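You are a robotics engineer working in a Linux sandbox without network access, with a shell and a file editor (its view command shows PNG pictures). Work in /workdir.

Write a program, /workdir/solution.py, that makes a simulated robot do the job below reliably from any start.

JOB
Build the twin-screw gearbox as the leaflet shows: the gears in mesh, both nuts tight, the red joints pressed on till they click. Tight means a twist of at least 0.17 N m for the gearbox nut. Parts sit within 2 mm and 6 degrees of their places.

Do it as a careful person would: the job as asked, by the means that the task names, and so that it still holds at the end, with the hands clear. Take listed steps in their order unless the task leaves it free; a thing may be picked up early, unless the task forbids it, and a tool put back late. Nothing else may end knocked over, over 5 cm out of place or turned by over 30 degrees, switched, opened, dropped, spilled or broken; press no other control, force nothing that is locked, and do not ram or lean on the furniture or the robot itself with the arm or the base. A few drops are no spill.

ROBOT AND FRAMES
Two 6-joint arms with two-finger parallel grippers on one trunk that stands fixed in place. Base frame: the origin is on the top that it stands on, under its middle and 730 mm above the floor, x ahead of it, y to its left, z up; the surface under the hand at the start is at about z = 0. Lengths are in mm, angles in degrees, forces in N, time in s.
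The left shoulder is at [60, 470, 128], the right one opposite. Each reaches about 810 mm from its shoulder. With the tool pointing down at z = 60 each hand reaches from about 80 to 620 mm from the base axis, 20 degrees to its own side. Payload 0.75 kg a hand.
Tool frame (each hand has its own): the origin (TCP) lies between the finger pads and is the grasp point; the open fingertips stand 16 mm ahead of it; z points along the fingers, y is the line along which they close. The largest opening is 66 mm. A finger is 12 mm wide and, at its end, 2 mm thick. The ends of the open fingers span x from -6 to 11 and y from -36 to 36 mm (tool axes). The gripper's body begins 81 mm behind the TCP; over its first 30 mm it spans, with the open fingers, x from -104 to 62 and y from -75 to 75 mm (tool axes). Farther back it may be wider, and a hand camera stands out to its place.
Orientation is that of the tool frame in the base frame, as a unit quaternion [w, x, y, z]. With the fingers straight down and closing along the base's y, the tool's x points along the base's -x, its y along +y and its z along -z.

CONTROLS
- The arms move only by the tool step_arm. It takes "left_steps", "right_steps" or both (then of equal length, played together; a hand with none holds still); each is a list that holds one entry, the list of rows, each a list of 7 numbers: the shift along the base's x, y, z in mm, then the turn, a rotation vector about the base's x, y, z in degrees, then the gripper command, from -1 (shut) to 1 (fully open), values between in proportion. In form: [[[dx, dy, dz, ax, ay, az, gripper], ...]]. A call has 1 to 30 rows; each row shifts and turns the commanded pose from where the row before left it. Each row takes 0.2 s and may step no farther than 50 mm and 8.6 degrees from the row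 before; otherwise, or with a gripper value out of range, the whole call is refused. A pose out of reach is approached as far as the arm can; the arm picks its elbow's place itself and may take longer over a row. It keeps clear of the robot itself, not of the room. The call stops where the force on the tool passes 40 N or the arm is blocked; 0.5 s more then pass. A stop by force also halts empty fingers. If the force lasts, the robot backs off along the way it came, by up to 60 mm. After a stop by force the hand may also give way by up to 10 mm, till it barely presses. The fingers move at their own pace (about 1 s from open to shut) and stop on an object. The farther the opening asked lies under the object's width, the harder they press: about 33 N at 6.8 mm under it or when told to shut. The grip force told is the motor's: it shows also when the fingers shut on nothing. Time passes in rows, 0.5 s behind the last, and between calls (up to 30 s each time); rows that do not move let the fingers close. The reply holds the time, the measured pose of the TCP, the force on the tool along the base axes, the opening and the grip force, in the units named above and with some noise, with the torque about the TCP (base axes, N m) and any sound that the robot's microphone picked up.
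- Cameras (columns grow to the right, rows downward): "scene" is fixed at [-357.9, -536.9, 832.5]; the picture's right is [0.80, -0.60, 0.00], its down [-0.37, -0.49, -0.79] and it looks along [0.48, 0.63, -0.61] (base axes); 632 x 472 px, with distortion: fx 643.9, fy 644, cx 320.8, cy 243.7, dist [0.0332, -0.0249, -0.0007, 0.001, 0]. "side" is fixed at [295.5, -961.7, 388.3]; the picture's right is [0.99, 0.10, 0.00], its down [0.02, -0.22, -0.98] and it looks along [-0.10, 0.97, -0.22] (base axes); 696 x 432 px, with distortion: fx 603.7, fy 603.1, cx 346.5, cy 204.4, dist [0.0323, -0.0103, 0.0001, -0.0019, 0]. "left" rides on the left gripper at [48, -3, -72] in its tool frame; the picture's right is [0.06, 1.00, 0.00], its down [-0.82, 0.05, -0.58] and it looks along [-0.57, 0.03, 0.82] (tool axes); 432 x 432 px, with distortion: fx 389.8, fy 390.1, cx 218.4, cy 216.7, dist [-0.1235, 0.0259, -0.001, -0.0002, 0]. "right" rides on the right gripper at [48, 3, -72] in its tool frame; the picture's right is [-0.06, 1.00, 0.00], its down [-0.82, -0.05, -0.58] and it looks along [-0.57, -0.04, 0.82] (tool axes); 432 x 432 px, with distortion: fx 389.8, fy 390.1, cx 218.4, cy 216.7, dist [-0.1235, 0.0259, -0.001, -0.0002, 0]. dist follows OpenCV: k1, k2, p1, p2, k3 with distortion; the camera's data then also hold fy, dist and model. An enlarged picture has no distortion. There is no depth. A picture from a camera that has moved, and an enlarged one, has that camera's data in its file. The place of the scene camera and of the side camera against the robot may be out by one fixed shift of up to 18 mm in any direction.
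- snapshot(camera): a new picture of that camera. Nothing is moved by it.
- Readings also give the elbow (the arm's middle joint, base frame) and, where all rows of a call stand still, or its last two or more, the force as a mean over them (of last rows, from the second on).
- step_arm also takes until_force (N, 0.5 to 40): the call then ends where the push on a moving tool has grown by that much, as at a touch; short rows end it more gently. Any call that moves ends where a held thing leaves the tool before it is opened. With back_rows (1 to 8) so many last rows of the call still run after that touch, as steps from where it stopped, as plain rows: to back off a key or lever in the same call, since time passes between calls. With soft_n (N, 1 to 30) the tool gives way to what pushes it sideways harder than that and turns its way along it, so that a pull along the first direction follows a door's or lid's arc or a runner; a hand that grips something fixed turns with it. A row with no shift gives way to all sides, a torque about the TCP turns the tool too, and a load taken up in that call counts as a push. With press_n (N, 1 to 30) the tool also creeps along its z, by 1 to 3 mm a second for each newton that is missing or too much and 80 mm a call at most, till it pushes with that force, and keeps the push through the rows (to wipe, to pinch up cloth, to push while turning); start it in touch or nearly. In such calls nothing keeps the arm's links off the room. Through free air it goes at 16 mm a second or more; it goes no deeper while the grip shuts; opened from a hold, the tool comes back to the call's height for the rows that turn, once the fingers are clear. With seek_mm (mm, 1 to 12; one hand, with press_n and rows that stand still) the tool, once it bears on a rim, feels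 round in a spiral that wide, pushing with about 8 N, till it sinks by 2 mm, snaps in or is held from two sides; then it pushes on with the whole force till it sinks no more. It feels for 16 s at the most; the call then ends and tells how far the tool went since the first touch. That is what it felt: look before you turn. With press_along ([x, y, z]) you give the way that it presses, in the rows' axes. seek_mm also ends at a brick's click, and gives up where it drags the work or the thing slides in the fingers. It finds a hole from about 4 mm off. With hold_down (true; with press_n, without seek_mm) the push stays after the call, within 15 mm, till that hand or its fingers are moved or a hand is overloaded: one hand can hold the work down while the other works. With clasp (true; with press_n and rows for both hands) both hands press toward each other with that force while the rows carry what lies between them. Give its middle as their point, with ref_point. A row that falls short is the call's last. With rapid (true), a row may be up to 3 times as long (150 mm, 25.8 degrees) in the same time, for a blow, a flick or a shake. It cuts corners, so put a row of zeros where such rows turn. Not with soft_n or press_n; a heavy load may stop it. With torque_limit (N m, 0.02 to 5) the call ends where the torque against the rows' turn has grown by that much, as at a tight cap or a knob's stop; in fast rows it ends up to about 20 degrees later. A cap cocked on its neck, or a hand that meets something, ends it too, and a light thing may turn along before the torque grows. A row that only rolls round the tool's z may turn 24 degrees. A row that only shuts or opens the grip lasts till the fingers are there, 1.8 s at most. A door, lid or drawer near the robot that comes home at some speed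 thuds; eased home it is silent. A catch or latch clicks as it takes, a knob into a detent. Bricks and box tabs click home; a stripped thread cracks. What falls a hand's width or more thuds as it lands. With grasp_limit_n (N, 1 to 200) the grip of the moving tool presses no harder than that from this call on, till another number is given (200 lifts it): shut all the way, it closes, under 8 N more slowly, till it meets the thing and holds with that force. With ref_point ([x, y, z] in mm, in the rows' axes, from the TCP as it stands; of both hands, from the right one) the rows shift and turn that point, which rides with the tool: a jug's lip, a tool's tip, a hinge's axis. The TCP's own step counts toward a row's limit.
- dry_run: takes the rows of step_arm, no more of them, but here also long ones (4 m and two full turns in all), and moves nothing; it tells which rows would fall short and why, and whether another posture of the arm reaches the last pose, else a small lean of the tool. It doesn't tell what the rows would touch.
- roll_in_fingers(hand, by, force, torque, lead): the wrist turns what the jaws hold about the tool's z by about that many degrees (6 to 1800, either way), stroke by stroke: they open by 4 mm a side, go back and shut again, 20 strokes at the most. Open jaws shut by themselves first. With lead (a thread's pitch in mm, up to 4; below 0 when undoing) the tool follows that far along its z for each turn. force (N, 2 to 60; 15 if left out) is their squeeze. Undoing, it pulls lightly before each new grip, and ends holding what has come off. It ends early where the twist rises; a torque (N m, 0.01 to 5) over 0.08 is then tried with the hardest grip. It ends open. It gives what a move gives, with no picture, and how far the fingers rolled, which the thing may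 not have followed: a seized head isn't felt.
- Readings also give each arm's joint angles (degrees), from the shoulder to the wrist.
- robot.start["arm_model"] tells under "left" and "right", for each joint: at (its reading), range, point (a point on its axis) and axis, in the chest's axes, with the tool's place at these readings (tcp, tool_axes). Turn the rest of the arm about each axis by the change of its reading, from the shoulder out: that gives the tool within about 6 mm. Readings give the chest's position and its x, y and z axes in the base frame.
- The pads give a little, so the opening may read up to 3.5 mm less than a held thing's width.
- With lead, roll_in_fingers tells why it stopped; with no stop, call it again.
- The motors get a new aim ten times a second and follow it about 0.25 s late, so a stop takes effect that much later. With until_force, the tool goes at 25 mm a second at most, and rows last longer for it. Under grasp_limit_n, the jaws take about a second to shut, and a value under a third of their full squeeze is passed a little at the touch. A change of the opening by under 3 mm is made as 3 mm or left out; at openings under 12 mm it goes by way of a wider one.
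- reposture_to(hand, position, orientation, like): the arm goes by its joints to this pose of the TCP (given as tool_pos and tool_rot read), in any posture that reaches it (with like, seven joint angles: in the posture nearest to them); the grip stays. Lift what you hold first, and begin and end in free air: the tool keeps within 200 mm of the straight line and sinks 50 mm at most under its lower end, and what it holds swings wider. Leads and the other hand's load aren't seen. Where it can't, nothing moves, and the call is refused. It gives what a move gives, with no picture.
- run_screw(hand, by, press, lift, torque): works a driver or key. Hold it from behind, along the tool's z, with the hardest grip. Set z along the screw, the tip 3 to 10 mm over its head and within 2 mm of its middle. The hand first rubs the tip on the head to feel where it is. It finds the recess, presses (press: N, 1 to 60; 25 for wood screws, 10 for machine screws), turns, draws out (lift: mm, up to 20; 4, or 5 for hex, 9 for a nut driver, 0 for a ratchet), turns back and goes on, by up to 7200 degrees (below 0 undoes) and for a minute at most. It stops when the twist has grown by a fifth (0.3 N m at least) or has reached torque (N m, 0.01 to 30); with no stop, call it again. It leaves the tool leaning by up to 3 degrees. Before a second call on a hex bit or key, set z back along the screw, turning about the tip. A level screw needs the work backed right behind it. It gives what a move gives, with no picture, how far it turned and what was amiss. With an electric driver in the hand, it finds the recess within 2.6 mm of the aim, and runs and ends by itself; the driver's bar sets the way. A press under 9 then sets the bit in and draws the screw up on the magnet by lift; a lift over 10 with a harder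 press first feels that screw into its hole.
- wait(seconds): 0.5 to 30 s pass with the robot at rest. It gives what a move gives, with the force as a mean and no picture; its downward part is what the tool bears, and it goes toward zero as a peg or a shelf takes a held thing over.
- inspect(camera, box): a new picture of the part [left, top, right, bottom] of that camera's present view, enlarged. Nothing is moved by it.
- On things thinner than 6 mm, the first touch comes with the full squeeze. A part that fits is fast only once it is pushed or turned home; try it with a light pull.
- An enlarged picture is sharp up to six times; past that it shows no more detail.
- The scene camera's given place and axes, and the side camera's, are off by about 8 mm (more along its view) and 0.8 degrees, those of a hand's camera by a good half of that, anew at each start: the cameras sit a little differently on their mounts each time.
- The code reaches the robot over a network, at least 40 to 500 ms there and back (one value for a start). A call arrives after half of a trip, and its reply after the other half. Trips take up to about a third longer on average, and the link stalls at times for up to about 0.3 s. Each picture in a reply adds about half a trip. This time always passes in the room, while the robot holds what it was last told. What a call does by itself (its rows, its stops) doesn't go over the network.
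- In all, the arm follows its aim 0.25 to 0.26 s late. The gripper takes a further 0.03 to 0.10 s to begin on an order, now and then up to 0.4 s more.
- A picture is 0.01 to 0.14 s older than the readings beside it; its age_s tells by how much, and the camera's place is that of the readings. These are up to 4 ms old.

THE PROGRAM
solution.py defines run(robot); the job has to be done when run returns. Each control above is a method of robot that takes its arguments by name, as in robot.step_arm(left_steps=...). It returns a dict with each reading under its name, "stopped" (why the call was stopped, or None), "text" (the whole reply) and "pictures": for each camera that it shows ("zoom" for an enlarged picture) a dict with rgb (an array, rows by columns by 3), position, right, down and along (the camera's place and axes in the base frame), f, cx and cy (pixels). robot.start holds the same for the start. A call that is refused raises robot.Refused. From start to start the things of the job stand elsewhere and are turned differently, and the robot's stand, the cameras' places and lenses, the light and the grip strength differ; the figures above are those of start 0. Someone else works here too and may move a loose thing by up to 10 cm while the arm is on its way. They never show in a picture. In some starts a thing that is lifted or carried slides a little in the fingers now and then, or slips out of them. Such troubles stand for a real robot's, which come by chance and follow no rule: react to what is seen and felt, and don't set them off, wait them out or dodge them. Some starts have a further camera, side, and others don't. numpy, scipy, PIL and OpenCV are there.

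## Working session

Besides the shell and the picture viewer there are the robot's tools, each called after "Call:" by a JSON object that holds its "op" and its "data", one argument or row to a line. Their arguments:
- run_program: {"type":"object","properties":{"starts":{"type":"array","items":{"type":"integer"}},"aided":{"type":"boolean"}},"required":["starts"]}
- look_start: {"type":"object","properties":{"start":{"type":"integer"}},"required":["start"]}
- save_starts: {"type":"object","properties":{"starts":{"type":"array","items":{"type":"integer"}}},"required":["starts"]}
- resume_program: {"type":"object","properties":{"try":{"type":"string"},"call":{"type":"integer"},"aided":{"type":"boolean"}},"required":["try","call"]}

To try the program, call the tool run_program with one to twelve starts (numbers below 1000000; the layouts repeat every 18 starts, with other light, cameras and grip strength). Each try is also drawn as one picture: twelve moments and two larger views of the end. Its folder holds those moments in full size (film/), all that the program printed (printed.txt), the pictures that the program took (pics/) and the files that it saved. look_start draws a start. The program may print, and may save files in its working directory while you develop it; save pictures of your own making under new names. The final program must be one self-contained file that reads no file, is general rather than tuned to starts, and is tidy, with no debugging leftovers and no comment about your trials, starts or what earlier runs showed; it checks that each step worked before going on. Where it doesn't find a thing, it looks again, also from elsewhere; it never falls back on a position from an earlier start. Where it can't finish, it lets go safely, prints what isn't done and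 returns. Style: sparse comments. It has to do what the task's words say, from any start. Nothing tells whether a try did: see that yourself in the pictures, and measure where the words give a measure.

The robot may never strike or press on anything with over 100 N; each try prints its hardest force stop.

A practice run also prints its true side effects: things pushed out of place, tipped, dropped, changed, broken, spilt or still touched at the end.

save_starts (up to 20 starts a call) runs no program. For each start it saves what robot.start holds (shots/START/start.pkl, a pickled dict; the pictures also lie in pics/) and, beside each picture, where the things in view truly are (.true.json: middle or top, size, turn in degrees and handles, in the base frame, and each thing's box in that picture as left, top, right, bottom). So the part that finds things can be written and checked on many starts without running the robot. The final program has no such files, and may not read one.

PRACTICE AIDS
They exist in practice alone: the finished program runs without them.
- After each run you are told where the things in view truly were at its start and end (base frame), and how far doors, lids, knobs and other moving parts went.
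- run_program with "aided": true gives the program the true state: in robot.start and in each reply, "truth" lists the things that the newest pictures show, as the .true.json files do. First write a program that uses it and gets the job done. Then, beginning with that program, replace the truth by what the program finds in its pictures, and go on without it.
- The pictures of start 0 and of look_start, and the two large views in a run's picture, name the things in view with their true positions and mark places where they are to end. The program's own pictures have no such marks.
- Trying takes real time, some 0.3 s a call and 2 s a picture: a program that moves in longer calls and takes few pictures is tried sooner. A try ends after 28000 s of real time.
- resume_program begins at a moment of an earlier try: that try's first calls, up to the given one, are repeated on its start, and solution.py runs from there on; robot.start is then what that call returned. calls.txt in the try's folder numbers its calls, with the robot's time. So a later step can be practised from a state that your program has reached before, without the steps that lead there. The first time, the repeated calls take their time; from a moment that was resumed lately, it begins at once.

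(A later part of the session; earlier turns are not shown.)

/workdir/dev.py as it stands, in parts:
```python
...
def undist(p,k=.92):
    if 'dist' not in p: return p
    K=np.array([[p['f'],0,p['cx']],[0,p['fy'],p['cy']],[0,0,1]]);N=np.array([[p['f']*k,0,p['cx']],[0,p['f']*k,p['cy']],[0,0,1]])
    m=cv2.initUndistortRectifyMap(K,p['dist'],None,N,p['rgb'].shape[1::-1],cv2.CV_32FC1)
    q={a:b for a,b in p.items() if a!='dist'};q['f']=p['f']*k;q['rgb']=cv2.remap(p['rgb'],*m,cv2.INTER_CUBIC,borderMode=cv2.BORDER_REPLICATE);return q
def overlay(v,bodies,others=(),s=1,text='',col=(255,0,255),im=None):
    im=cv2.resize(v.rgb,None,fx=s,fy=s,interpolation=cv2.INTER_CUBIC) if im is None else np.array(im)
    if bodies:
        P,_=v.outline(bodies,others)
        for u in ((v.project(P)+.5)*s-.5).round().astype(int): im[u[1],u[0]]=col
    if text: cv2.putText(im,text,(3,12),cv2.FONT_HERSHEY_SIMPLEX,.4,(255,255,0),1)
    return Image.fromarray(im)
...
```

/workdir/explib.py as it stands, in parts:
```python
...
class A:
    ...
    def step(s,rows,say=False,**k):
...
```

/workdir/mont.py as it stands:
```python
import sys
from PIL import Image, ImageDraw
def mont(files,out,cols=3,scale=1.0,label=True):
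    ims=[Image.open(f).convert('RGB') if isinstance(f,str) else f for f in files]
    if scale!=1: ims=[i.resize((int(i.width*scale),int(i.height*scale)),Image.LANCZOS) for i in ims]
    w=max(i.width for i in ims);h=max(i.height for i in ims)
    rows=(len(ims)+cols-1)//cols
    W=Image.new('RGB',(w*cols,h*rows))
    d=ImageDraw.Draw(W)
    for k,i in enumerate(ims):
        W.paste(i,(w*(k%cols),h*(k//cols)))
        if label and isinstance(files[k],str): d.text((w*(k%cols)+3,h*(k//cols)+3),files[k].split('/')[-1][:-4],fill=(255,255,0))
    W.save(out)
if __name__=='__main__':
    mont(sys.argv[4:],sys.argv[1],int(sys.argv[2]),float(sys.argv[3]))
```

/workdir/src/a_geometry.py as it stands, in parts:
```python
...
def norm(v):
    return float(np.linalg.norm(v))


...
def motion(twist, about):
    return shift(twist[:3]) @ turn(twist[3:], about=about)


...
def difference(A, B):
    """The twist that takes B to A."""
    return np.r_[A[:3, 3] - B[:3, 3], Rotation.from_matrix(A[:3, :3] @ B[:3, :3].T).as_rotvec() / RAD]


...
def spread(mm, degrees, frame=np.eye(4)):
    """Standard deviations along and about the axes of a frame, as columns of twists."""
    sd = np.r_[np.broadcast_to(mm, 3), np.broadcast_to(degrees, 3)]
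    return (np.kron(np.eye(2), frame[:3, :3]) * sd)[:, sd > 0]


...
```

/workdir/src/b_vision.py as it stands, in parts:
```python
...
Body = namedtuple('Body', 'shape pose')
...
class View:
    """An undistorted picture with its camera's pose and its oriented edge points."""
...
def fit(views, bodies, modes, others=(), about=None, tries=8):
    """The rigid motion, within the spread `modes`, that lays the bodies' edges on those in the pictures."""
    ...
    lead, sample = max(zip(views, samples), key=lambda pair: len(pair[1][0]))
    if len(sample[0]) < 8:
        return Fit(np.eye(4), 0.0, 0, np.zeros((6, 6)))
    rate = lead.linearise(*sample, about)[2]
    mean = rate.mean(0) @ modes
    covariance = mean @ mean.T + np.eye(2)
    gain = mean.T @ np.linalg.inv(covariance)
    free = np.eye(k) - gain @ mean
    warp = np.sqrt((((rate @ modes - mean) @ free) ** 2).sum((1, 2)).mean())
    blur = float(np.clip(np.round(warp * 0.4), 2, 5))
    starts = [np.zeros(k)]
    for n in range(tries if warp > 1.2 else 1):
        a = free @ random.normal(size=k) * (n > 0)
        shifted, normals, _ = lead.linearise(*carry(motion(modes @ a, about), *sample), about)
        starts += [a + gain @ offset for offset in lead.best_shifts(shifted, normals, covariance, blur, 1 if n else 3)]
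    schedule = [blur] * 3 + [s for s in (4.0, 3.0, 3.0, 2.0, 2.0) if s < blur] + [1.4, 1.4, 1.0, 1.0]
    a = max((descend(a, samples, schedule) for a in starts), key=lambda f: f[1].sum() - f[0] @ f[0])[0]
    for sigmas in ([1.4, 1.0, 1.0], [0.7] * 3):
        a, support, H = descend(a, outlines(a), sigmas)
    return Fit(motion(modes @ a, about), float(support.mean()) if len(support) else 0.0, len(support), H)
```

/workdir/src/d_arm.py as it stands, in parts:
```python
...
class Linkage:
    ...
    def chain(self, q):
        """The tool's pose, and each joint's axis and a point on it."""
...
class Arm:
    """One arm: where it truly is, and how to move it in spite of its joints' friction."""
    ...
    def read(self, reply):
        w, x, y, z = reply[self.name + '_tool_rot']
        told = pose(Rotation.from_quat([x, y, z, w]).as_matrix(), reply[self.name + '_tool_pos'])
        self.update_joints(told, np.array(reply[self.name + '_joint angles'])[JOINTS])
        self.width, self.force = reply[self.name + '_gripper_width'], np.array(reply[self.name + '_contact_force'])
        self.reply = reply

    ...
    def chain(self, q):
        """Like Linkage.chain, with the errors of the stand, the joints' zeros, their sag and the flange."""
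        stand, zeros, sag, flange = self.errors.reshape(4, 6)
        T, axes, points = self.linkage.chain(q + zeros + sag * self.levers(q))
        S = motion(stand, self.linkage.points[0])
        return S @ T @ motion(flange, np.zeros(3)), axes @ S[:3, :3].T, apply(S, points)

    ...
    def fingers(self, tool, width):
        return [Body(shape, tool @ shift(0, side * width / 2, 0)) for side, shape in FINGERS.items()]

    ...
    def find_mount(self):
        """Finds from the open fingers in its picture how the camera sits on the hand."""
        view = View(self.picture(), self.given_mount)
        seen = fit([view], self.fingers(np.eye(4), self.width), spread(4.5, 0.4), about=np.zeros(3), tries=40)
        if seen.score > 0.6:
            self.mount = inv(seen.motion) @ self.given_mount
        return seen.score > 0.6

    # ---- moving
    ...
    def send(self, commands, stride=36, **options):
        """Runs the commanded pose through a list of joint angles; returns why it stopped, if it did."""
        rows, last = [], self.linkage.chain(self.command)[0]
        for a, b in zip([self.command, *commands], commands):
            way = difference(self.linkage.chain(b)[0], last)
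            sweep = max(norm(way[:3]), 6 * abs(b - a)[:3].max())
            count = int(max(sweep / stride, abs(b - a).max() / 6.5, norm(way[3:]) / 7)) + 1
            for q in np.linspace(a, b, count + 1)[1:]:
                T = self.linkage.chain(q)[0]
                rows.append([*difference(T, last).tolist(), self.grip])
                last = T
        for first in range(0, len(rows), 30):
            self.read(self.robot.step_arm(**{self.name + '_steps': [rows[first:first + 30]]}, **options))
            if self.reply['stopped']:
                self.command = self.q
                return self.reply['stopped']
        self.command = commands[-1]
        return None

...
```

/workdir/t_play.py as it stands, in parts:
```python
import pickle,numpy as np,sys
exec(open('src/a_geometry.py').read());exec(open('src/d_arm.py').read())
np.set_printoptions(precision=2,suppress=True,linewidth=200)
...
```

Call:
{"op": "run_program", "data": {
  "starts": [0,1,8,16]
}}

```text
start 0: the program ran to its end; ended at 111 s after 51 calls; force stops 0; side effects: none; picture: runs/008_start0/film.png
truly, at the start (base frame, mm): bronze bush middle [151.0, 178.0, 8.0], turned -98.0 degrees; bronze bush middle [178.0, 369.0, 8.0], turned -99.0 degrees; bronze bush middle [403.0, -59.0, 8.0], turned 109.0 degrees; bronze bush middle [341.0, 140.0, 8.0], turned 62.0 degrees; large gear middle [7.0, 318.0, 32.0], turned 69.0 degrees; small gear middle [224.0, 231.0, 6.0], turned 165.0 degrees; spacer sleeve middle [70.0, 117.0, 14.0], turned -158.0 degrees; large gear middle [396.0, 375.0, 32.0], turned -164.0 degrees; small gear middle [174.0, 299.0, 6.0], turned -115.0 degrees; spacer sleeve middle [367.0, 233.0, 14.0], turned -91.0 degrees; bearing bar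 middle [434.0, 206.0, 17.0], turned -99.0 degrees; gearbox nut middle [191.0, 6.0, 7.0], turned -36.0 degrees; drive joint middle [211.0, 142.0, 8.0], turned -110.0 degrees; gearbox nut middle [381.0, 62.0, 7.0], turned -121.0 degrees; drive joint middle [151.0, -124.0, 8.0], turned -24.0 degrees; pump nut middle [270.0, -295.0, 96.0], turned -90.0 degrees
truly, at the end (base frame, mm): bronze bush middle [151.0, 178.0, 8.0], turned -98.0 degrees; bronze bush middle [178.0, 369.0, 8.0], turned -99.0 degrees; bronze bush middle [403.0, -59.0, 8.0], turned 109.0 degrees; bronze bush middle [341.0, 140.0, 8.0], turned 62.0 degrees; large gear middle [7.0, 318.0, 32.0], turned 69.0 degrees; small gear middle [224.0, 231.0, 6.0], turned 165.0 degrees; spacer sleeve middle [70.0, 117.0, 14.0], turned -158.0 degrees; large gear middle [396.0, 375.0, 32.0], turned -164.0 degrees; small gear middle [174.0, 299.0, 6.0], turned -115.0 degrees; spacer sleeve middle [367.0, 233.0, 14.0], turned -91.0 degrees; bearing bar middle [434.0, 206.0, 17.0], turned -99.0 degrees; gearbox nut middle [191.0, 6.0, 7.0], turned -36.0 degrees; drive joint middle [211.0, 142.0, 8.0], turned -110.0 degrees; gearbox nut middle [381.0, 62.0, 7.0], turned -121.0 degrees; drive joint middle [151.0, -124.0, 8.0], turned -24.0 degrees; pump nut middle [270.0, -295.0, 96.0], turned -90.0 degrees
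.33 -0.05  0.48] sight 0.67 365 [ 0.5   0.22 -1.08  0.28 -0.26  0.12]
left 120 5 [ 59.5  20.   68.2   1.1  93.5 123.8] [-0.15 -0.21  0.15 -0.21  0.74 -0.12] sight 0.77 335 [ 0.23 -0.3   0.19  0.03 -0.07 -0.03]
left 80 130 0.9 [ 67.8   1.7  77.   26.8  99.5 103.2] sight 0.78 213 [ 0.68 -2.3   0.28 -0.28 -0.23  0.03]
left 60 330 12.9 [104.6  16.8  67.7  -6.6 114.9 164.5] sight 0.00 0 [0. 0. 0. 0. 0. 0.]
left 260 330 6.3 [ 57.    0.7  93.5 -19.  116.2 -34.8] sight 0.83 198 [-0.64 -0.18 -0.12 -0.02  0.13 -0.01]
left 460 420 0.6 [ 30.    5.6  71.8 -33.9 106.5 -96.2] sight 0.94 54 [-0.91  0.1   0.22 -0.02  0.1  -0.05]
left 230 560 18.8 [ 29.   -1.8  91.8 -10.2 107.5 148.9] sight 0.00 0 [0. 0. 0. 0. 0. 0.]
left 470 160 2.1 [ 28.   32.6  30.   23.1 104.4 127.5] sight 0.51 61 [-3.22  1.07  2.16 -0.    0.43 -0.19]
left 290 60 1.0 [ 48.9  27.4  39.2  25.4 104.7 118.2] sight 0.82 328 [ 1.67 -2.64  1.23 -0.28 -0.16 -0.09]
[[ 6.730e+00  5.388e+01 -5.300e-01 -1.100e-01  3.400e-01 -2.050e+00]
 [ 5.100e-01  2.000e-01 -5.800e-01  2.690e+00 -3.910e+00  1.670e+00]
 [ 0.000e+00  5.000e-02  3.100e-01 -3.700e-01 -7.400e-01 -0.000e+00]
 [-1.090e+00  2.000e-02 -1.500e-01  3.000e-02 -4.000e-02 -3.000e-02]]
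mount True [ 1.21 -2.14 -4.8   0.4  -0.08 -0.09]
 sight 0.84 245 [-3.750e+00 -1.907e+01  4.060e+00  1.390e+00 -1.000e-02  1.620e+00]
right 0 -15 [68.9 23.4 63.   1.3 77.9 -1.6] [-0.3  -2.78  5.67  0.32 -3.61 -0.75] sight 0.60 334 [-0.74 -4.41  2.01  0.6  -1.24  0.73]
right -50 -20 [ 82.   40.4  42.5 -17.3  85.7  59.9] [ 0.41  0.12 -0.24 -0.41  0.6  -0.32] sight 0.66 380 [-2.1  -0.61  0.31  0.67 -0.72 -0.01]
right -20 -20 [76.  22.6 71.3 -8.9 66.  26.8] [-0.26  0.16  0.03 -0.24 -0.53  1.03] sight 0.68 378 [-0.27 -0.14  0.19  0.05 -0.15 -0.06]
right 30 -15 [ 62.2  33.8  53.3   9.4  79.4 -39.4] [-0.56 -0.33  0.22  1.02  0.09 -0.7 ] sight 0.68 345 [-0.33 -0.4   0.32  0.01  0.08  0.16]
right 440 -100 1.5 [  55.6   28.3   38.8  -31.4  104.1 -107. ] sight 0.77 127 [ 0.65  1.05  0.28  0.08  0.03 -0.06]
right 170 -100 0.0 [ 90.8   3.9  74.8 -29.3 111.3 -70. ] sight 0.88 32 [ 0.81 -1.05 -0.52 -0.02 -0.02 -0.07]
right 300 -280 0.0 [  55.9  -21.1  100.7  -30.2   93.2 -100.2] sight 0.00 0 [0. 0. 0. 0. 0. 0.]
[[-2.052e+01  4.788e+01 -1.010e+00 -3.000e-02  7.000e-02 -2.610e+00]
 [-6.500e-01 -2.000e-01  3.000e-01  2.400e-01  2.020e+00 -1.360e+00]
 [ 0.000e+00  1.700e-01  5.000e-02 -5.100e-01 -4.700e-01  0.000e+00]
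 [-7.200e-01 -2.400e-01 -5.000e-02 -1.400e-01  1.000e-01 -2.000e-02]]
clock 111.0

start 1: the program ran to its end; ended at 113 s after 52 calls; force stops 0; side effects: none; picture: runs/008_start1/film.png
truly, at the start (base frame, mm): bronze bush middle [265.0, -80.0, 8.0], turned 167.0 degrees; bronze bush middle [249.0, -139.0, 8.0], turned 26.0 degrees; bronze bush middle [23.0, 254.0, 8.0], turned -171.0 degrees; bronze bush middle [221.0, -2.0, 8.0], turned -154.0 degrees; large gear middle [341.0, 453.0, 32.0], turned -178.0 degrees; small gear middle [371.0, 37.0, 6.0], turned -50.0 degrees; spacer sleeve middle [435.0, 454.0, 14.0], turned 56.0 degrees; large gear middle [395.0, 312.0, 32.0], turned 149.0 degrees; small gear middle [193.0, 456.0, 6.0], turned -70.0 degrees; spacer sleeve middle [360.0, 185.0, 14.0], turned -112.0 degrees; bearing bar middle [424.0, 156.0, 17.0], turned -84.0 degrees; gearbox nut middle [200.0, 218.0, 7.0], turned 161.0 degrees; drive joint middle [433.0, -41.0, 8.0], turned -109.0 degrees; gearbox nut middle [380.0, -33.0, 7.0], turned -172.0 degrees; drive joint middle [176.0, -6.0, 8.0], turned 141.0 degrees; pump nut middle [270.0, -205.0, 96.0], turned -90.0 degrees
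truly, at the end (base frame, mm): bronze bush middle [265.0, -80.0, 8.0], turned 167.0 degrees; bronze bush middle [249.0, -139.0, 8.0], turned 26.0 degrees; bronze bush middle [23.0, 254.0, 8.0], turned -171.0 degrees; bronze bush middle [221.0, -2.0, 8.0], turned -154.0 degrees; large gear middle [341.0, 453.0, 32.0], turned -178.0 degrees; small gear middle [371.0, 37.0, 6.0], turned -50.0 degrees; spacer sleeve middle [435.0, 454.0, 14.0], turned 56.0 degrees; large gear middle [395.0, 312.0, 32.0], turned 149.0 degrees; small gear middle [193.0, 456.0, 6.0], turned -70.0 degrees; spacer sleeve middle [360.0, 185.0, 14.0], turned -112.0 degrees; bearing bar middle [424.0, 156.0, 17.0], turned -84.0 degrees; gearbox nut middle [200.0, 218.0, 7.0], turned 161.0 degrees; drive joint middle [433.0, -41.0, 8.0], turned -109.0 degrees; gearbox nut middle [380.0, -33.0, 7.0], turned -172.0 degrees; drive joint middle [176.0, -6.0, 8.0], turned 141.0 degrees; pump nut middle [270.0, -295.0, 96.0], turned -90.0 degrees
-0.19]
left 30 15 [ 55.3  19.1  69.2   6.9 105.7  28.8] [ 0.81  0.02  0.59 -0.94 -0.79  1.07] sight 0.75 343 [-3.25 -0.36  1.97  0.51 -0.47 -0.1 ]
left 70 -10 [ 73.7   9.3  83.5 -10.5  87.3  86.5] [ 0.35  0.67 -0.7  -0.39  1.07  0.13] sight 0.65 367 [-2.19 -2.14  0.54  0.42 -0.5   0.03]
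left 120 5 [ 60.7  17.6  69.7   3.2  90.3 123.1] [-0.37  0.3  -0.46 -0.39  0.72 -0.08] sight 0.77 335 [ 0.34 -1.91  1.19  0.45 -0.04 -0.05]
left 80 130 0.9 [ 67.3  -5.8  82.9  28.7  97.8 102.4] sight 0.75 200 [ 1.16 -2.71  1.24 -0.13 -0.33 -0.17]
left 60 330 11.8 [103.8 -11.6  90.   -1.3 101.9 163.8] sight 0.00 0 [0. 0. 0. 0. 0. 0.]
left 260 330 3.8 [ 10.1 -17.3  94.4  29.3 111.3  79. ] sight 0.91 91 [-1.22 -0.4  -0.3  -0.03  0.09 -0.09]
left 460 420 2.6 [ 24.   15.3  55.9 -32.4 120.2 -79. ] sight 0.87 84 [ 0.67 -2.41  1.21 -0.18  0.05  0.14]
left 230 560 14.0 [ 24.9  -5.2  93.9  -9.3 104.3 143.8] sight 0.00 0 [0. 0. 0. 0. 0. 0.]
left 470 160 1.9 [ 25.   24.8  41.1  25.7  99.5 122.7] sight 0.76 82 [-1.04  1.13  0.23  0.11  0.15 -0.06]
left 290 60 0.8 [ 47.1  18.   51.8  27.4  99.5 114.2] sight 0.83 331 [ 0.47 -0.07  0.17  0.02  0.06 -0.04]
[[ 13.43  14.65  -3.11   0.25  -0.07  -1.31]
 [  0.33  -0.09   1.05   1.46  -1.52   1.62]
 [  0.     0.09   0.48   2.17   1.71   0.  ]
 [-10.04   0.33   3.15  -0.02  -0.39  -0.03]]
mount True [ 1.03  0.2   6.02 -0.15 -0.06 -0.02]
 sight 0.84 234 [ 18.8   -7.77 -10.4   -2.24  -4.44   3.5 ]
right 0 -15 [69.5 23.6 61.4 -3.3 80.6 -4.2] [-1.17 -0.85  0.84  2.72 -0.64 -1.58] sight 0.61 329 [-2.   -2.82  0.81  0.01 -0.9   0.41]
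right -50 -20 [ 83.   42.6  37.1 -21.7  90.9  56.8] [ 0.64 -0.45  1.24 -0.91 -1.15  0.49] sight 0.64 395 [-1.31  0.03  1.56  0.6  -0.74 -0.03]
right -20 -20 [ 77.   23.3  68.7 -13.5  69.9  24.4] [-0.61  0.82 -0.83  0.69  0.41 -0.27] sight 0.68 392 [-0.09 -0.11  0.34 -0.04 -0.12 -0.14]
right 30 -15 [ 62.9  35.7  48.4   4.7  84.1 -41.1] [-0.05  0.23 -1.21 -0.06  2.04  0.4 ] sight 0.71 345 [ 0.28 -0.17  0.14  0.05 -0.13  0.05]
right 440 -100 3.2 [  56.2   20.8   49.5  -28.2   90.1 -134.1] sight 0.76 71 [ 1.11  1.43  0.47  0.2  -0.09  0.04]
right 170 -100 0.0 [ 94.    0.4  77.7 -35.4 100.2 -98.3] sight 0.86 80 [ 1.19 -0.95 -0.31  0.12 -0.04  0.04]
right 300 -280 0.6 [ 63.  -14.3  93.5 -35.2  98.9 -98.6] sight 0.00 0 [0. 0. 0. 0. 0. 0.]
[[-14.37   9.65  -1.66  -0.     0.05  -2.61]
 [ -0.65  -0.32  -0.14   4.55   0.81   2.49]
 [  0.     0.12   0.04  -0.51  -0.07  -0.  ]
 [ -0.67  -0.29   0.03  -0.07  -0.04   0.04]]
clock 113.1

start 8: the program ran to its end; ended at 105 s after 54 calls; force stops 0; side effects: none; picture: runs/008_start8/film.png
truly, at the start (base frame, mm): bronze bush middle [339.0, -73.0, 8.0], turned -69.0 degrees; bronze bush middle [302.0, 404.0, 8.0], turned 53.0 degrees; bronze bush middle [81.0, 264.0, 8.0], turned 131.0 degrees; bronze bush middle [90.0, -83.0, 8.0], turned 74.0 degrees; large gear middle [-41.0, 254.0, 32.0], turned -174.0 degrees; small gear middle [258.0, 478.0, 6.0], turned -48.0 degrees; spacer sleeve middle [164.0, 175.0, 14.0], turned -3.0 degrees; large gear middle [174.0, 326.0, 27.0], turned -72.0 degrees; small gear middle [405.0, 380.0, 6.0], turned -146.0 degrees; spacer sleeve middle [237.0, 433.0, 14.0], turned 98.0 degrees; bearing bar middle [324.0, 220.0, 17.0], turned -95.0 degrees; gearbox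 nut middle [127.0, 109.0, 7.0], turned 65.0 degrees; drive joint middle [197.0, -117.0, 8.0], turned -168.0 degrees; gearbox nut middle [95.0, -9.0, 7.0], turned 56.0 degrees; drive joint middle [372.0, -19.0, 8.0], turned 145.0 degrees; bar rest middle [326.0, 240.0, 7.0], turned -95.0 degrees
truly, at the end (base frame, mm): bronze bush middle [339.0, -73.0, 8.0], turned -69.0 degrees; bronze bush middle [302.0, 404.0, 8.0], turned 53.0 degrees; bronze bush middle [81.0, 264.0, 8.0], turned 131.0 degrees; bronze bush middle [90.0, -83.0, 8.0], turned 74.0 degrees; large gear middle [-41.0, 254.0, 32.0], turned -174.0 degrees; small gear middle [258.0, 478.0, 6.0], turned -48.0 degrees; spacer sleeve middle [164.0, 175.0, 14.0], turned -3.0 degrees; large gear middle [174.0, 326.0, 27.0], turned -72.0 degrees; small gear middle [405.0, 380.0, 6.0], turned -146.0 degrees; spacer sleeve middle [237.0, 433.0, 14.0], turned 98.0 degrees; bearing bar middle [324.0, 220.0, 17.0], turned -95.0 degrees; gearbox nut middle [127.0, 109.0, 7.0], turned 65.0 degrees; drive joint middle [197.0, -117.0, 8.0], turned -168.0 degrees; gearbox nut middle [95.0, -9.0, 7.0], turned 56.0 degrees; drive joint middle [372.0, -19.0, 8.0], turned 145.0 degrees; pump nut middle [220.0, -295.0, 96.0], turned -90.0 degrees
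8 -0.13  0.23 -0.42  0.22  0.59] sight 0.74 366 [-0.01  0.27  0.08  0.1  -0.07 -0.02]
left 80 130 0.8 [ 61.1 -11.4  90.8  32.7  98.4  97. ] sight 0.75 199 [ 0.14 -0.69  0.58 -0.14 -0.13  0.1 ]
left 60 330 8.5 [ 24.3 -43.1 129.   27.4 110.2  60.4] sight 0.00 0 [0. 0. 0. 0. 0. 0.]
left 260 330 0.6 [  3.  -12.3  91.7  30.8 112.1  72. ] sight 0.91 24 [-0.2   0.97 -0.81  0.14  0.03 -0.01]
left 460 420 2.5 [ 21.   20.   50.4 -29.7 114.6 -81.6] sight 0.84 19 [ 1.64  1.59 -2.44  0.25 -0.24 -0.04]
left 230 560 13.5 [ 37.1 -22.4 111.5 -10.3  98.  126.2] sight 0.00 0 [0. 0. 0. 0. 0. 0.]
left 470 160 1.6 [ 21.7  27.6  38.1  31.1 100.3 121.3] sight 0.98 30 [-0.98  0.01  0.94 -0.05  0.18 -0.06]
left 290 60 0.6 [ 43.   14.6  58.7  32.1  97.8 110.2] sight 0.78 264 [-0.03 -0.49  0.28 -0.03  0.14  0.01]
[[-2.379e+01 -3.156e+01 -1.270e+00  3.000e-02  1.800e-01  1.800e+00]
 [-4.500e-01 -5.000e-02 -3.300e-01 -2.290e+00  1.830e+00 -2.560e+00]
 [ 0.000e+00 -2.000e-02  1.700e-01 -5.800e-01 -6.300e-01  0.000e+00]
 [-5.400e-01 -2.700e-01 -3.600e-01  7.000e-02  9.000e-02  5.000e-02]]
mount True [ 1.35  2.79 -3.22 -0.06 -0.04 -0.04]
 sight 0.79 238 [ 2.53  7.93 -3.88 -1.14  0.69 -0.25]
right 0 -15 [73.2 16.6 73.5 -0.  76.   0.6] [-0.68 -1.06  2.74  1.06 -2.1  -0.79] sight 0.59 331 [ 1.51  0.36 -1.54 -0.98  0.62 -0.91]
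right -50 -20 [ 86.   35.9  50.1 -17.4  87.2  64.3] [ 0.41 -0.24  0.11 -0.44  0.56  0.1 ] sight 0.66 353 [ 2.06 -0.31  0.11 -0.58 -0.35 -0.3 ]
right -20 -20 [80.  20.5 74.2 -9.7 70.2 30.6] [-0.39  0.36 -0.21 -0.01 -0.43  0.18] sight 0.63 379 [-0.01  0.04  0.02 -0.18 -0.17 -0.24]
right 30 -15 [ 65.4  29.9  59.3   9.4  80.7 -37.1] [-0.14 -0.6   0.39  0.62  0.23  0.01] sight 0.64 338 [ 0.9  -0.66  0.22  0.17 -0.07  0.09]
right 70 -40 [ 47.4  48.5  40.2  40.8  95.1 -93. ] [-0.32  0.33 -1.07 -0.06  0.65  0.2 ] sight 0.71 362 [-1.26 -0.72 -0.24  0.25  0.17  0.06]
right 440 -100 2.7 [  55.2   24.9   44.2  -24.5   95.8 -128.8] sight 0.77 106 [-0.72 -0.1  -0.33 -0.05  0.09 -0.04]
right 170 -100 0.1 [ 91.1   7.9  69.3 -30.1 105.3 -94.4] sight 0.72 144 [ 0.54 -0.35 -0.41  0.    0.02 -0.02]
right 300 -280 0.6 [ 64.  -10.8  91.2 -29.7 104.  -90.2] sight 0.87 20 [-0.18 -0.09 -0.21 -0.01  0.03  0.01]
[[ 1.454e+01 -2.654e+01  9.300e-01 -1.000e-01 -1.000e-01  2.380e+00]
 [ 6.000e-01 -2.500e-01  5.300e-01 -6.400e-01 -2.580e+00  1.570e+00]
 [ 0.000e+00  1.000e-01 -2.300e-01 -6.900e-01 -5.300e-01 -0.000e+00]
 [-6.300e-01 -4.300e-01 -2.700e-01  2.000e-02  7.000e-02  3.000e-02]]
clock 104.7

start 16: the program crashed; ended at 64 s after 34 calls; force stops 0; side effects: none; picture: runs/008_start16/film.png
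truly, at the start (base frame, mm): bronze bush middle [238.0, 165.0, 8.0], turned 53.0 degrees; bronze bush middle [386.0, 127.0, 8.0], turned -120.0 degrees; bronze bush middle [220.0, 391.0, 8.0], turned -128.0 degrees; bronze bush middle [482.0, 318.0, 8.0], turned 87.0 degrees; large gear middle [493.0, 598.0, 32.0], turned -84.0 degrees; small gear middle [207.0, 495.0, 6.0], turned 87.0 degrees; spacer sleeve middle [211.0, 310.0, 14.0], turned -149.0 degrees; large gear middle [164.0, 586.0, 32.0], turned 74.0 degrees; small gear middle [470.0, 463.0, 6.0], turned 116.0 degrees; spacer sleeve middle [260.0, 367.0, 14.0], turned -125.0 degrees; bearing bar middle [430.0, 217.0, 17.0], turned -91.0 degrees; gearbox nut middle [430.0, 52.0, 7.0], turned -19.0 degrees; drive joint middle [234.0, 36.0, 8.0], turned 100.0 degrees; gearbox nut middle [231.0, 243.0, 7.0], turned 135.0 degrees; drive joint middle [318.0, 86.0, 8.0], turned 86.0 degrees; beacon mast middle [372.0, -607.0, 31.0], turned -90.0 degrees
truly, at the end (base frame, mm): bronze bush middle [238.0, 165.0, 8.0], turned 53.0 degrees; bronze bush middle [386.0, 127.0, 8.0], turned -120.0 degrees; bronze bush middle [220.0, 391.0, 8.0], turned -128.0 degrees; bronze bush middle [482.0, 318.0, 8.0], turned 87.0 degrees; large gear middle [493.0, 598.0, 32.0], turned -84.0 degrees; small gear middle [207.0, 495.0, 6.0], turned 87.0 degrees; spacer sleeve middle [211.0, 310.0, 14.0], turned -149.0 degrees; large gear middle [164.0, 586.0, 32.0], turned 74.0 degrees; small gear middle [470.0, 463.0, 6.0], turned 116.0 degrees; spacer sleeve middle [260.0, 367.0, 14.0], turned -125.0 degrees; bearing bar middle [430.0, 217.0, 17.0], turned -91.0 degrees; gearbox nut middle [430.0, 52.0, 7.0], turned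 -19.0 degrees; drive joint middle [234.0, 36.0, 8.0], turned 100.0 degrees; gearbox nut middle [231.0, 243.0, 7.0], turned 135.0 degrees; drive joint middle [318.0, 86.0, 8.0], turned 86.0 degrees; beacon mast middle [372.0, -607.0, 31.0], turned -90.0 degrees
 6.5 98.  26.5] [ 0.92  0.09  0.7  -0.96 -1.28  1.24] sight 0.72 351 [ 0.22 -0.03  0.25  0.01  0.04  0.06]
left 70 -10 [ 55.2  -4.9 102.3 -10.6  82.9  89.1] [ 0.27  0.45 -0.81  0.07  0.92 -0.02] sight 0.74 393 [ 0.47 -0.1   0.15  0.02 -0.09  0.13]
left 120 5 [ 39.7   0.4  94.6   3.5  82.4 122. ] [ 0.07  0.4  -0.15 -0.66  0.23  0.18] sight 0.80 378 [-0.17 -0.72 -0.1   0.05 -0.11 -0.07]
left 80 130 1.3 [65.4 -8.3 88.5 29.4 95.5 99. ] sight 0.94 67 [ 0.15 -0.26  0.15 -0.   -0.01 -0.02]
left 60 330 11.3 [ 91.6 -15.9 111.3   0.9 115.3   1.4] sight 0.00 0 [0. 0. 0. 0. 0. 0.]
left 260 330 2.2 [ 14.8  -7.3  87.3  23.9 120.   52.9] sight 0.88 180 [ 0.12 -0.7   0.35 -0.17 -0.04  0.04]
left 460 420 2.2 [ 25.2  16.4  57.  -31.5 118.  -77.2] sight 0.79 203 [-0.41  0.1  -0.06 -0.    0.16 -0.02]
left 230 560 9.9 [ 16.7 -35.8 110.7 -32.  112.5 -84.1] sight 0.87 77 [ 0.73 -0.    0.48 -0.08 -0.07  0.03]
left 470 160 1.2 [  52.3   30.4   34.3  -32.8  109.  -110.6] sight 0.88 124 [ 0.48  0.06 -0.13  0.06  0.09 -0.14]
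left 290 60 0.6 [  77.    14.9   59.3  -30.7   98.4 -110. ] sight 0.82 125 [-0.02  0.62 -0.58  0.09 -0.09  0.04]
[[ 9.85  7.51  0.28 -0.07  0.07 -0.79]
 [ 0.2   0.29 -0.41  0.7  -0.18  1.44]
 [ 0.    0.11  0.03 -0.33 -0.28  0.  ]
 [-0.09  0.02 -0.24 -0.23 -0.21 -0.03]]
Traceback (most recent call last):
  File "solution.py", line 828, in run
    P.park(left);b=P.viewpoint(arm,c-(0,100,74),430);P.travel(arm,b[1]);print('mount',arm.find_mount(),difference(arm.mount,arm.given_mount).round(2));sight(arm,shot(arm,'survey'))
                                                     ~~~~~~~~^^^^^^^^^^
  File "solution.py", line 787, in travel
    arm.follow(best[1][1:])
    ~~~~~~~~~~^^^^^^^^^^^^^
  File "solution.py", line 591, in follow
    stopped = self.send(commands, **options)
  File "solution.py", line 570, in send
    self.read(self.robot.step_arm(**{self.name + '_steps': [rows[first:first + 30]]}, **options))
              ~~~~~~~~~~~~~~~~~~~^^^^^^^^^^^^^^^^^^^^^^^^^^^^^^^^^^^^^^^^^^^^^^^^^^^^^^^^^^^^^^^
Refused: row 17 steps farther than a row can; nothing moved
```

```bash
cd /workdir; head -c 900 runs/008_start1/printed.txt; echo; grep -h "^mount\|^base" runs/008_start*/printed.txt; cut -c1-260 runs/008_start0/calls.txt | sed -n '1,4p;34,41p'; python3 mont.py pics/m.png 4 0.8 runs/008_start1/pics/00[34]_zoom.png runs/008_start0/pics/003_zoom.png runs/008_start8/pics/003_zoom.png
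```

```text
mount False [0. 0. 0. 0. 0. 0.]
base 0.7830492317857433 [292.75694278 115.50007119   0.        ] -2.175068517226137
left 0 0 [58.6 -0.4 87.3 -1.2 93.1  1. ] [-1.   -1.43  2.31  1.49 -1.37 -1.  ] sight 0.74 342 [-7.31 15.2  -3.68  1.21  0.59 -0.04]
left -50 10 [ 57.9  11.8  77.8  -9.1  98.1 -50.8] [ 0.15  0.17  0.05  0.57  0.29 -0.13] sight 0.83 400 [ 5.76 -1.99  1.65 -0.07  0.07  0.53]
left -110 -5 [  47.8   18.8   70.7    2.5   93.3 -119.8] [-0.14  1.3  -1.62 -0.29  1.57 -0.03] sight 0.74 344 [ 6.07 -2.35 -4.37  0.03  0.51  0.12]
left -20 -20 [ 45.1 -15.8 116.9  10.4  63.5 -36.4] [-0.28 -1.57  1.48  0.21 -1.6  -0.88] sight 0.72 329 [-4.39  3.11 -3.72  0.19 -0.4  -0.19]
left 30 15 [ 55.3  19.1  69.2   6.9 105.7  28.8] [ 0.81  0.02  0.59 -0.94 -0.79  1.07] sight 0.75 343 [-3.25 -0.36  1.97  0.51 -0.47 -0.1 ]
left 70 -10 [ 73.7   9.3  83.5 -10.5  87.3  86.5] [ 0.35  0.67 -0.7  -0.39  1.07 
mount True [ 0.55 -0.35  1.34 -0.13 -0.58 -0.5 ]
base 0.7906258891527043 [292.54426084 144.56161755   0.        ] -3.3669643551368442
mount True [ 1.21 -2.14 -4.8   0.4  -0.08 -0.09]
mount False [0. 0. 0. 0. 0. 0.]
base 0.7830492317857433 [292.75694278 115.50007119   0.        ] -2.175068517226137
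mount True [ 1.03  0.2   6.02 -0.15 -0.06 -0.02]
mount True [ 3.46 -4.94  3.04 -0.06  0.08 -0.43]
base 0.7829724587700796 [347.85473624 261.06200892   0.        ] -1.1282102749170944
mount True [-2.87  0.14  2.35  0.57 -0.04 -0.04]
base 0.7663762168610937 [230.53116132  90.39155661   0.        ] 2.9139464717745476
mount True [ 1.35  2.79 -3.22 -0.06 -0.04 -0.04]
1 1.1 s step_arm
2 5.3 s step_arm
3 5.6 s inspect
4 6.6 s inspect
34 80.7 s step_arm
35 81.1 s inspect
36 82.0 s inspect
37 88.3 s step_arm
38 88.7 s inspect
39 92.2 s step_arm
40 92.6 s inspect
41 95.2 s step_armTraceback (most recent call last):
  File "/workdir/mont.py", line 15, in <module>
    mont(sys.argv[4:],sys.argv[1],int(sys.argv[2]),float(sys.argv[3]))
    ~~~~^^^^^^^^^^^^^^^^^^^^^^^^^^^^^^^^^^^^^^^^^^^^^^^^^^^^^^^^^^^^^^
  File "/workdir/mont.py", line 4, in mont
    ims=[Image.open(f).convert('RGB') if isinstance(f,str) else f for f in files]
         ~~~~~~~~~~^^^
    fp = builtins.open(filename, "rb")
FileNotFoundError: [Errno 2] No such file or directory: 'runs/008_start0/pics/003_zoom.png'
```

View /workdir/pics/m.png

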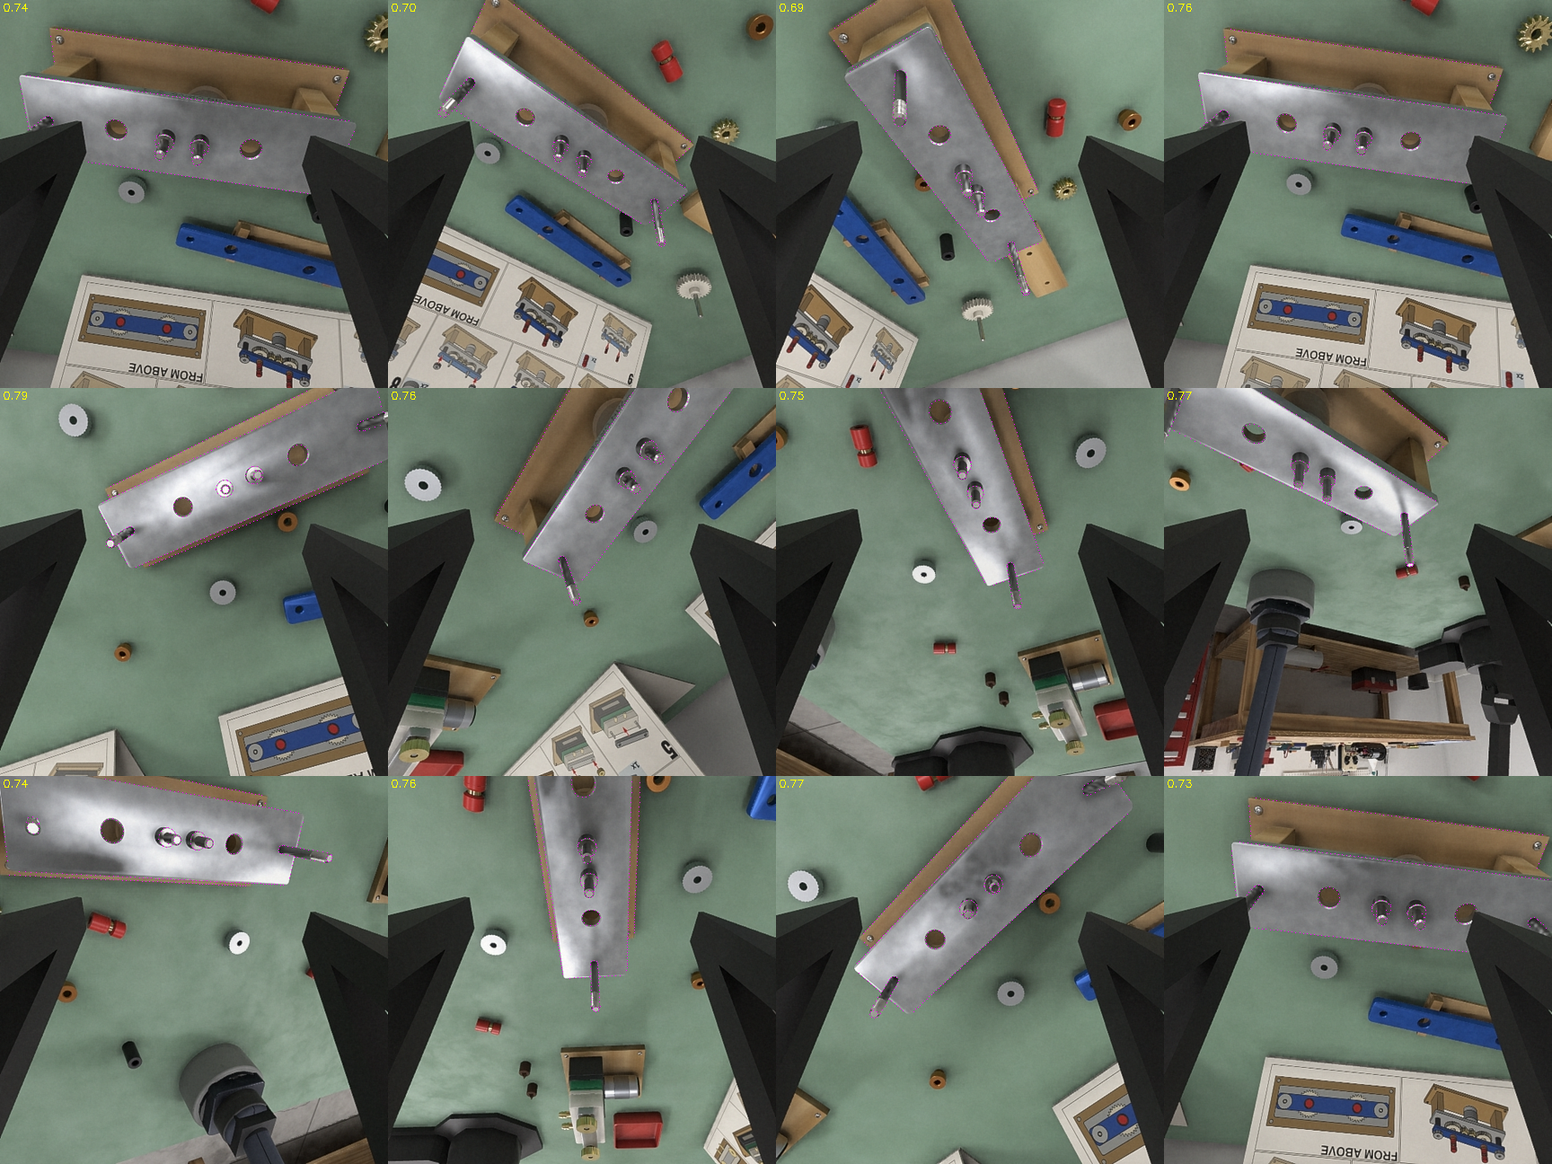

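```bash
cd /workdir; cat > t_x.py <<'E'
from dev import *
import time
ims=[]
def mountfit(A,p,w,**k):
    v=View(p,A.given_mount);t=time.time();f=fit([v],A.fingers(np.eye(4),w),spread(4.5,.4),about=np.zeros(3),**k)
    return v,f,time.time()-t
class R: start=pickle.load(open('shots/1/start.pkl','rb'))
A=Arm(R,'left');L=pickle.load(open('runs/008_start1/log.pkl','rb'))
for s in L['shots'][:12]:
    v,f,t=mountfit(A,s['pic'],s['width'],tries=40);print('%.2f'%f.score,f.count,difference(f.motion,np.eye(4)),'%.2f'%t)
    ims.append(overlay(v,[Body(s,f.motion@T) for s,T in A.fingers(np.eye(4),s['width'])]))
mont(ims[:4],'pics/m.png',4,.8)
E
python3 t_x.py
```

```text
0.52 210 [ 9.65 -2.01 -5.25  0.19  0.04 -0.2 ] 0.43
0.46 212 [ 9.35 -2.31 -4.29  0.14  0.11 -0.25] 0.46
0.46 217 [ 8.88 -2.82 -2.64  0.07  0.12 -0.37] 0.38
0.49 215 [ 8.97 -2.72 -2.93  0.11  0.07 -0.34] 0.40
0.54 207 [ 9.94 -1.64 -6.33  0.34 -0.01 -0.05] 0.43
0.51 210 [ 9.66 -1.98 -5.29  0.32 -0.06 -0.16] 0.42
0.48 225 [ 6.93 -4.92  4.25  0.14 -0.19 -0.83] 0.46
0.57 207 [10.19 -1.39 -7.27  0.13  0.18 -0.02] 0.42
0.87 198 [10.71 -0.75 -9.3   0.03  0.37  0.2 ] 0.41
0.89 198 [10.7  -0.76 -9.28  0.03  0.34  0.21] 0.41
0.82 198 [10.71 -0.75 -9.28  0.03  0.35  0.22] 0.43
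0.38 232 [ 4.54  5.81  9.52 -0.25  0.06  0.11] 0.46
```

View /workdir/pics/m.png

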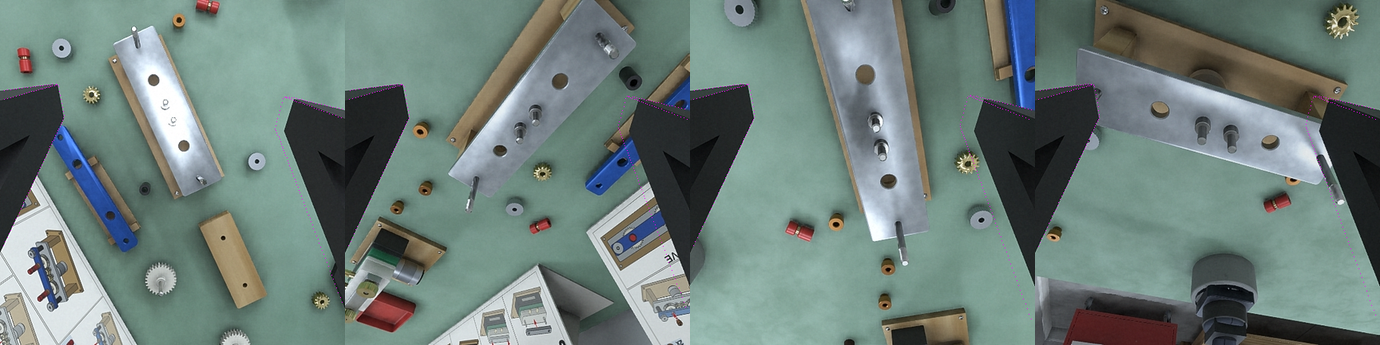

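```bash
cd /workdir; python3 - <<'E'
s=open('src/b_vision.py').read()
a=s.index("    warp = np.sqrt");b=s.index("        shifted, normals, _ =")
s=s[:a]+'''    _, warps, ways = np.linalg.svd(((rate @ modes - mean) @ free).reshape(-1, k) / np.sqrt(len(rate)), full_matrices=False)
    blur = float(np.clip(np.round(norm(warps) * 0.4), 2, 5))
    starts = [np.zeros(k)]
    for n, share in enumerate([0, *np.linspace(-2.8, 2.8, tries if warps[0] > 1 else 0)]):
        a = free @ ways.T @ np.r_[share, random.normal(size=k - 1) * 0.7 * (n > 0)]
'''+s[b:]
open('src/b_vision.py','w').write(s)
s=open('src/d_arm.py').read()
a=s.index("        rows, last = [], self.linkage");b=s.index("        for first in range(0, len(rows), 30)")
s=s[:a]+'''        rows = []
        for a, b in zip([self.command, *commands], commands):
            for count in itertools.count(int(abs(b - a).max() / 7) + 1):
                poses = [self.linkage.chain(q)[0] for q in np.linspace(a, b, count + 1)]
                steps = [difference(B, A) for A, B in zip(poses, poses[1:])]
                if all(norm(step[:3]) < stride and norm(step[3:]) < 8 for step in steps):
                    break
            rows += [[*step.tolist(), self.grip] for step in steps]
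'''+s[b:]
s=s.replace("spread(4.5, 0.4), about=np.zeros(3), tries=40)\n        if seen.score > 0.6:","spread(5, 0.4), about=np.zeros(3), tries=30)\n        if seen.score > 0.65:").replace("return seen.score > 0.6\n","return seen.score > 0.65\n")
open('src/d_arm.py','w').write(s)
E
sed -i 's/spread(4.5,.4)/spread(5,.4)/; s/tries=40/tries=30/' t_x.py; python3 t_x.py; cat >> t_x.py <<'E'
sc=[]
for s in range(18):
    R.start=pickle.load(open(f'shots/{s}/start.pkl','rb'))
    for h in('left','right'):
        A=Arm(R,h);sc.append(round(mountfit(A,undist(R.start['pictures'][h]),66,tries=30)[1].score,2))
print(sorted(sc))
E
python3 t_x.py | tail -1
```

```text
0.91 198 [10.71 -0.76 -9.3   0.    0.38  0.2 ] 0.35
0.87 200 [10.71 -0.77 -9.27  0.02  0.37  0.19] 0.36
0.90 198 [10.71 -0.75 -9.3   0.03  0.36  0.21] 0.31
0.89 198 [10.71 -0.75 -9.29  0.    0.36  0.2 ] 0.34
0.83 199 [10.71 -0.77 -9.28 -0.02  0.37  0.17] 0.35
0.89 199 [10.71 -0.76 -9.29  0.02  0.37  0.2 ] 0.33
0.90 200 [10.7  -0.76 -9.27  0.    0.38  0.2 ] 0.36
0.90 198 [10.71 -0.76 -9.29 -0.    0.35  0.2 ] 0.33
0.87 198 [10.71 -0.75 -9.3   0.03  0.37  0.2 ] 0.31
0.89 198 [10.7  -0.76 -9.28  0.03  0.34  0.21] 0.30
0.82 198 [10.71 -0.75 -9.29  0.03  0.35  0.22] 0.32
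0.91 198 [10.71 -0.75 -9.28  0.03  0.34  0.21] 0.35
[0.69, 0.71, 0.72, 0.74, 0.74, 0.75, 0.75, 0.75, 0.77, 0.78, 0.78, 0.78, 0.79, 0.79, 0.8, 0.8, 0.8, 0.8, 0.81, 0.81, 0.81, 0.81, 0.82, 0.82, 0.83, 0.83, 0.84, 0.84, 0.84, 0.85, 0.85, 0.85, 0.86, 0.86, 0.86, 0.87]
```

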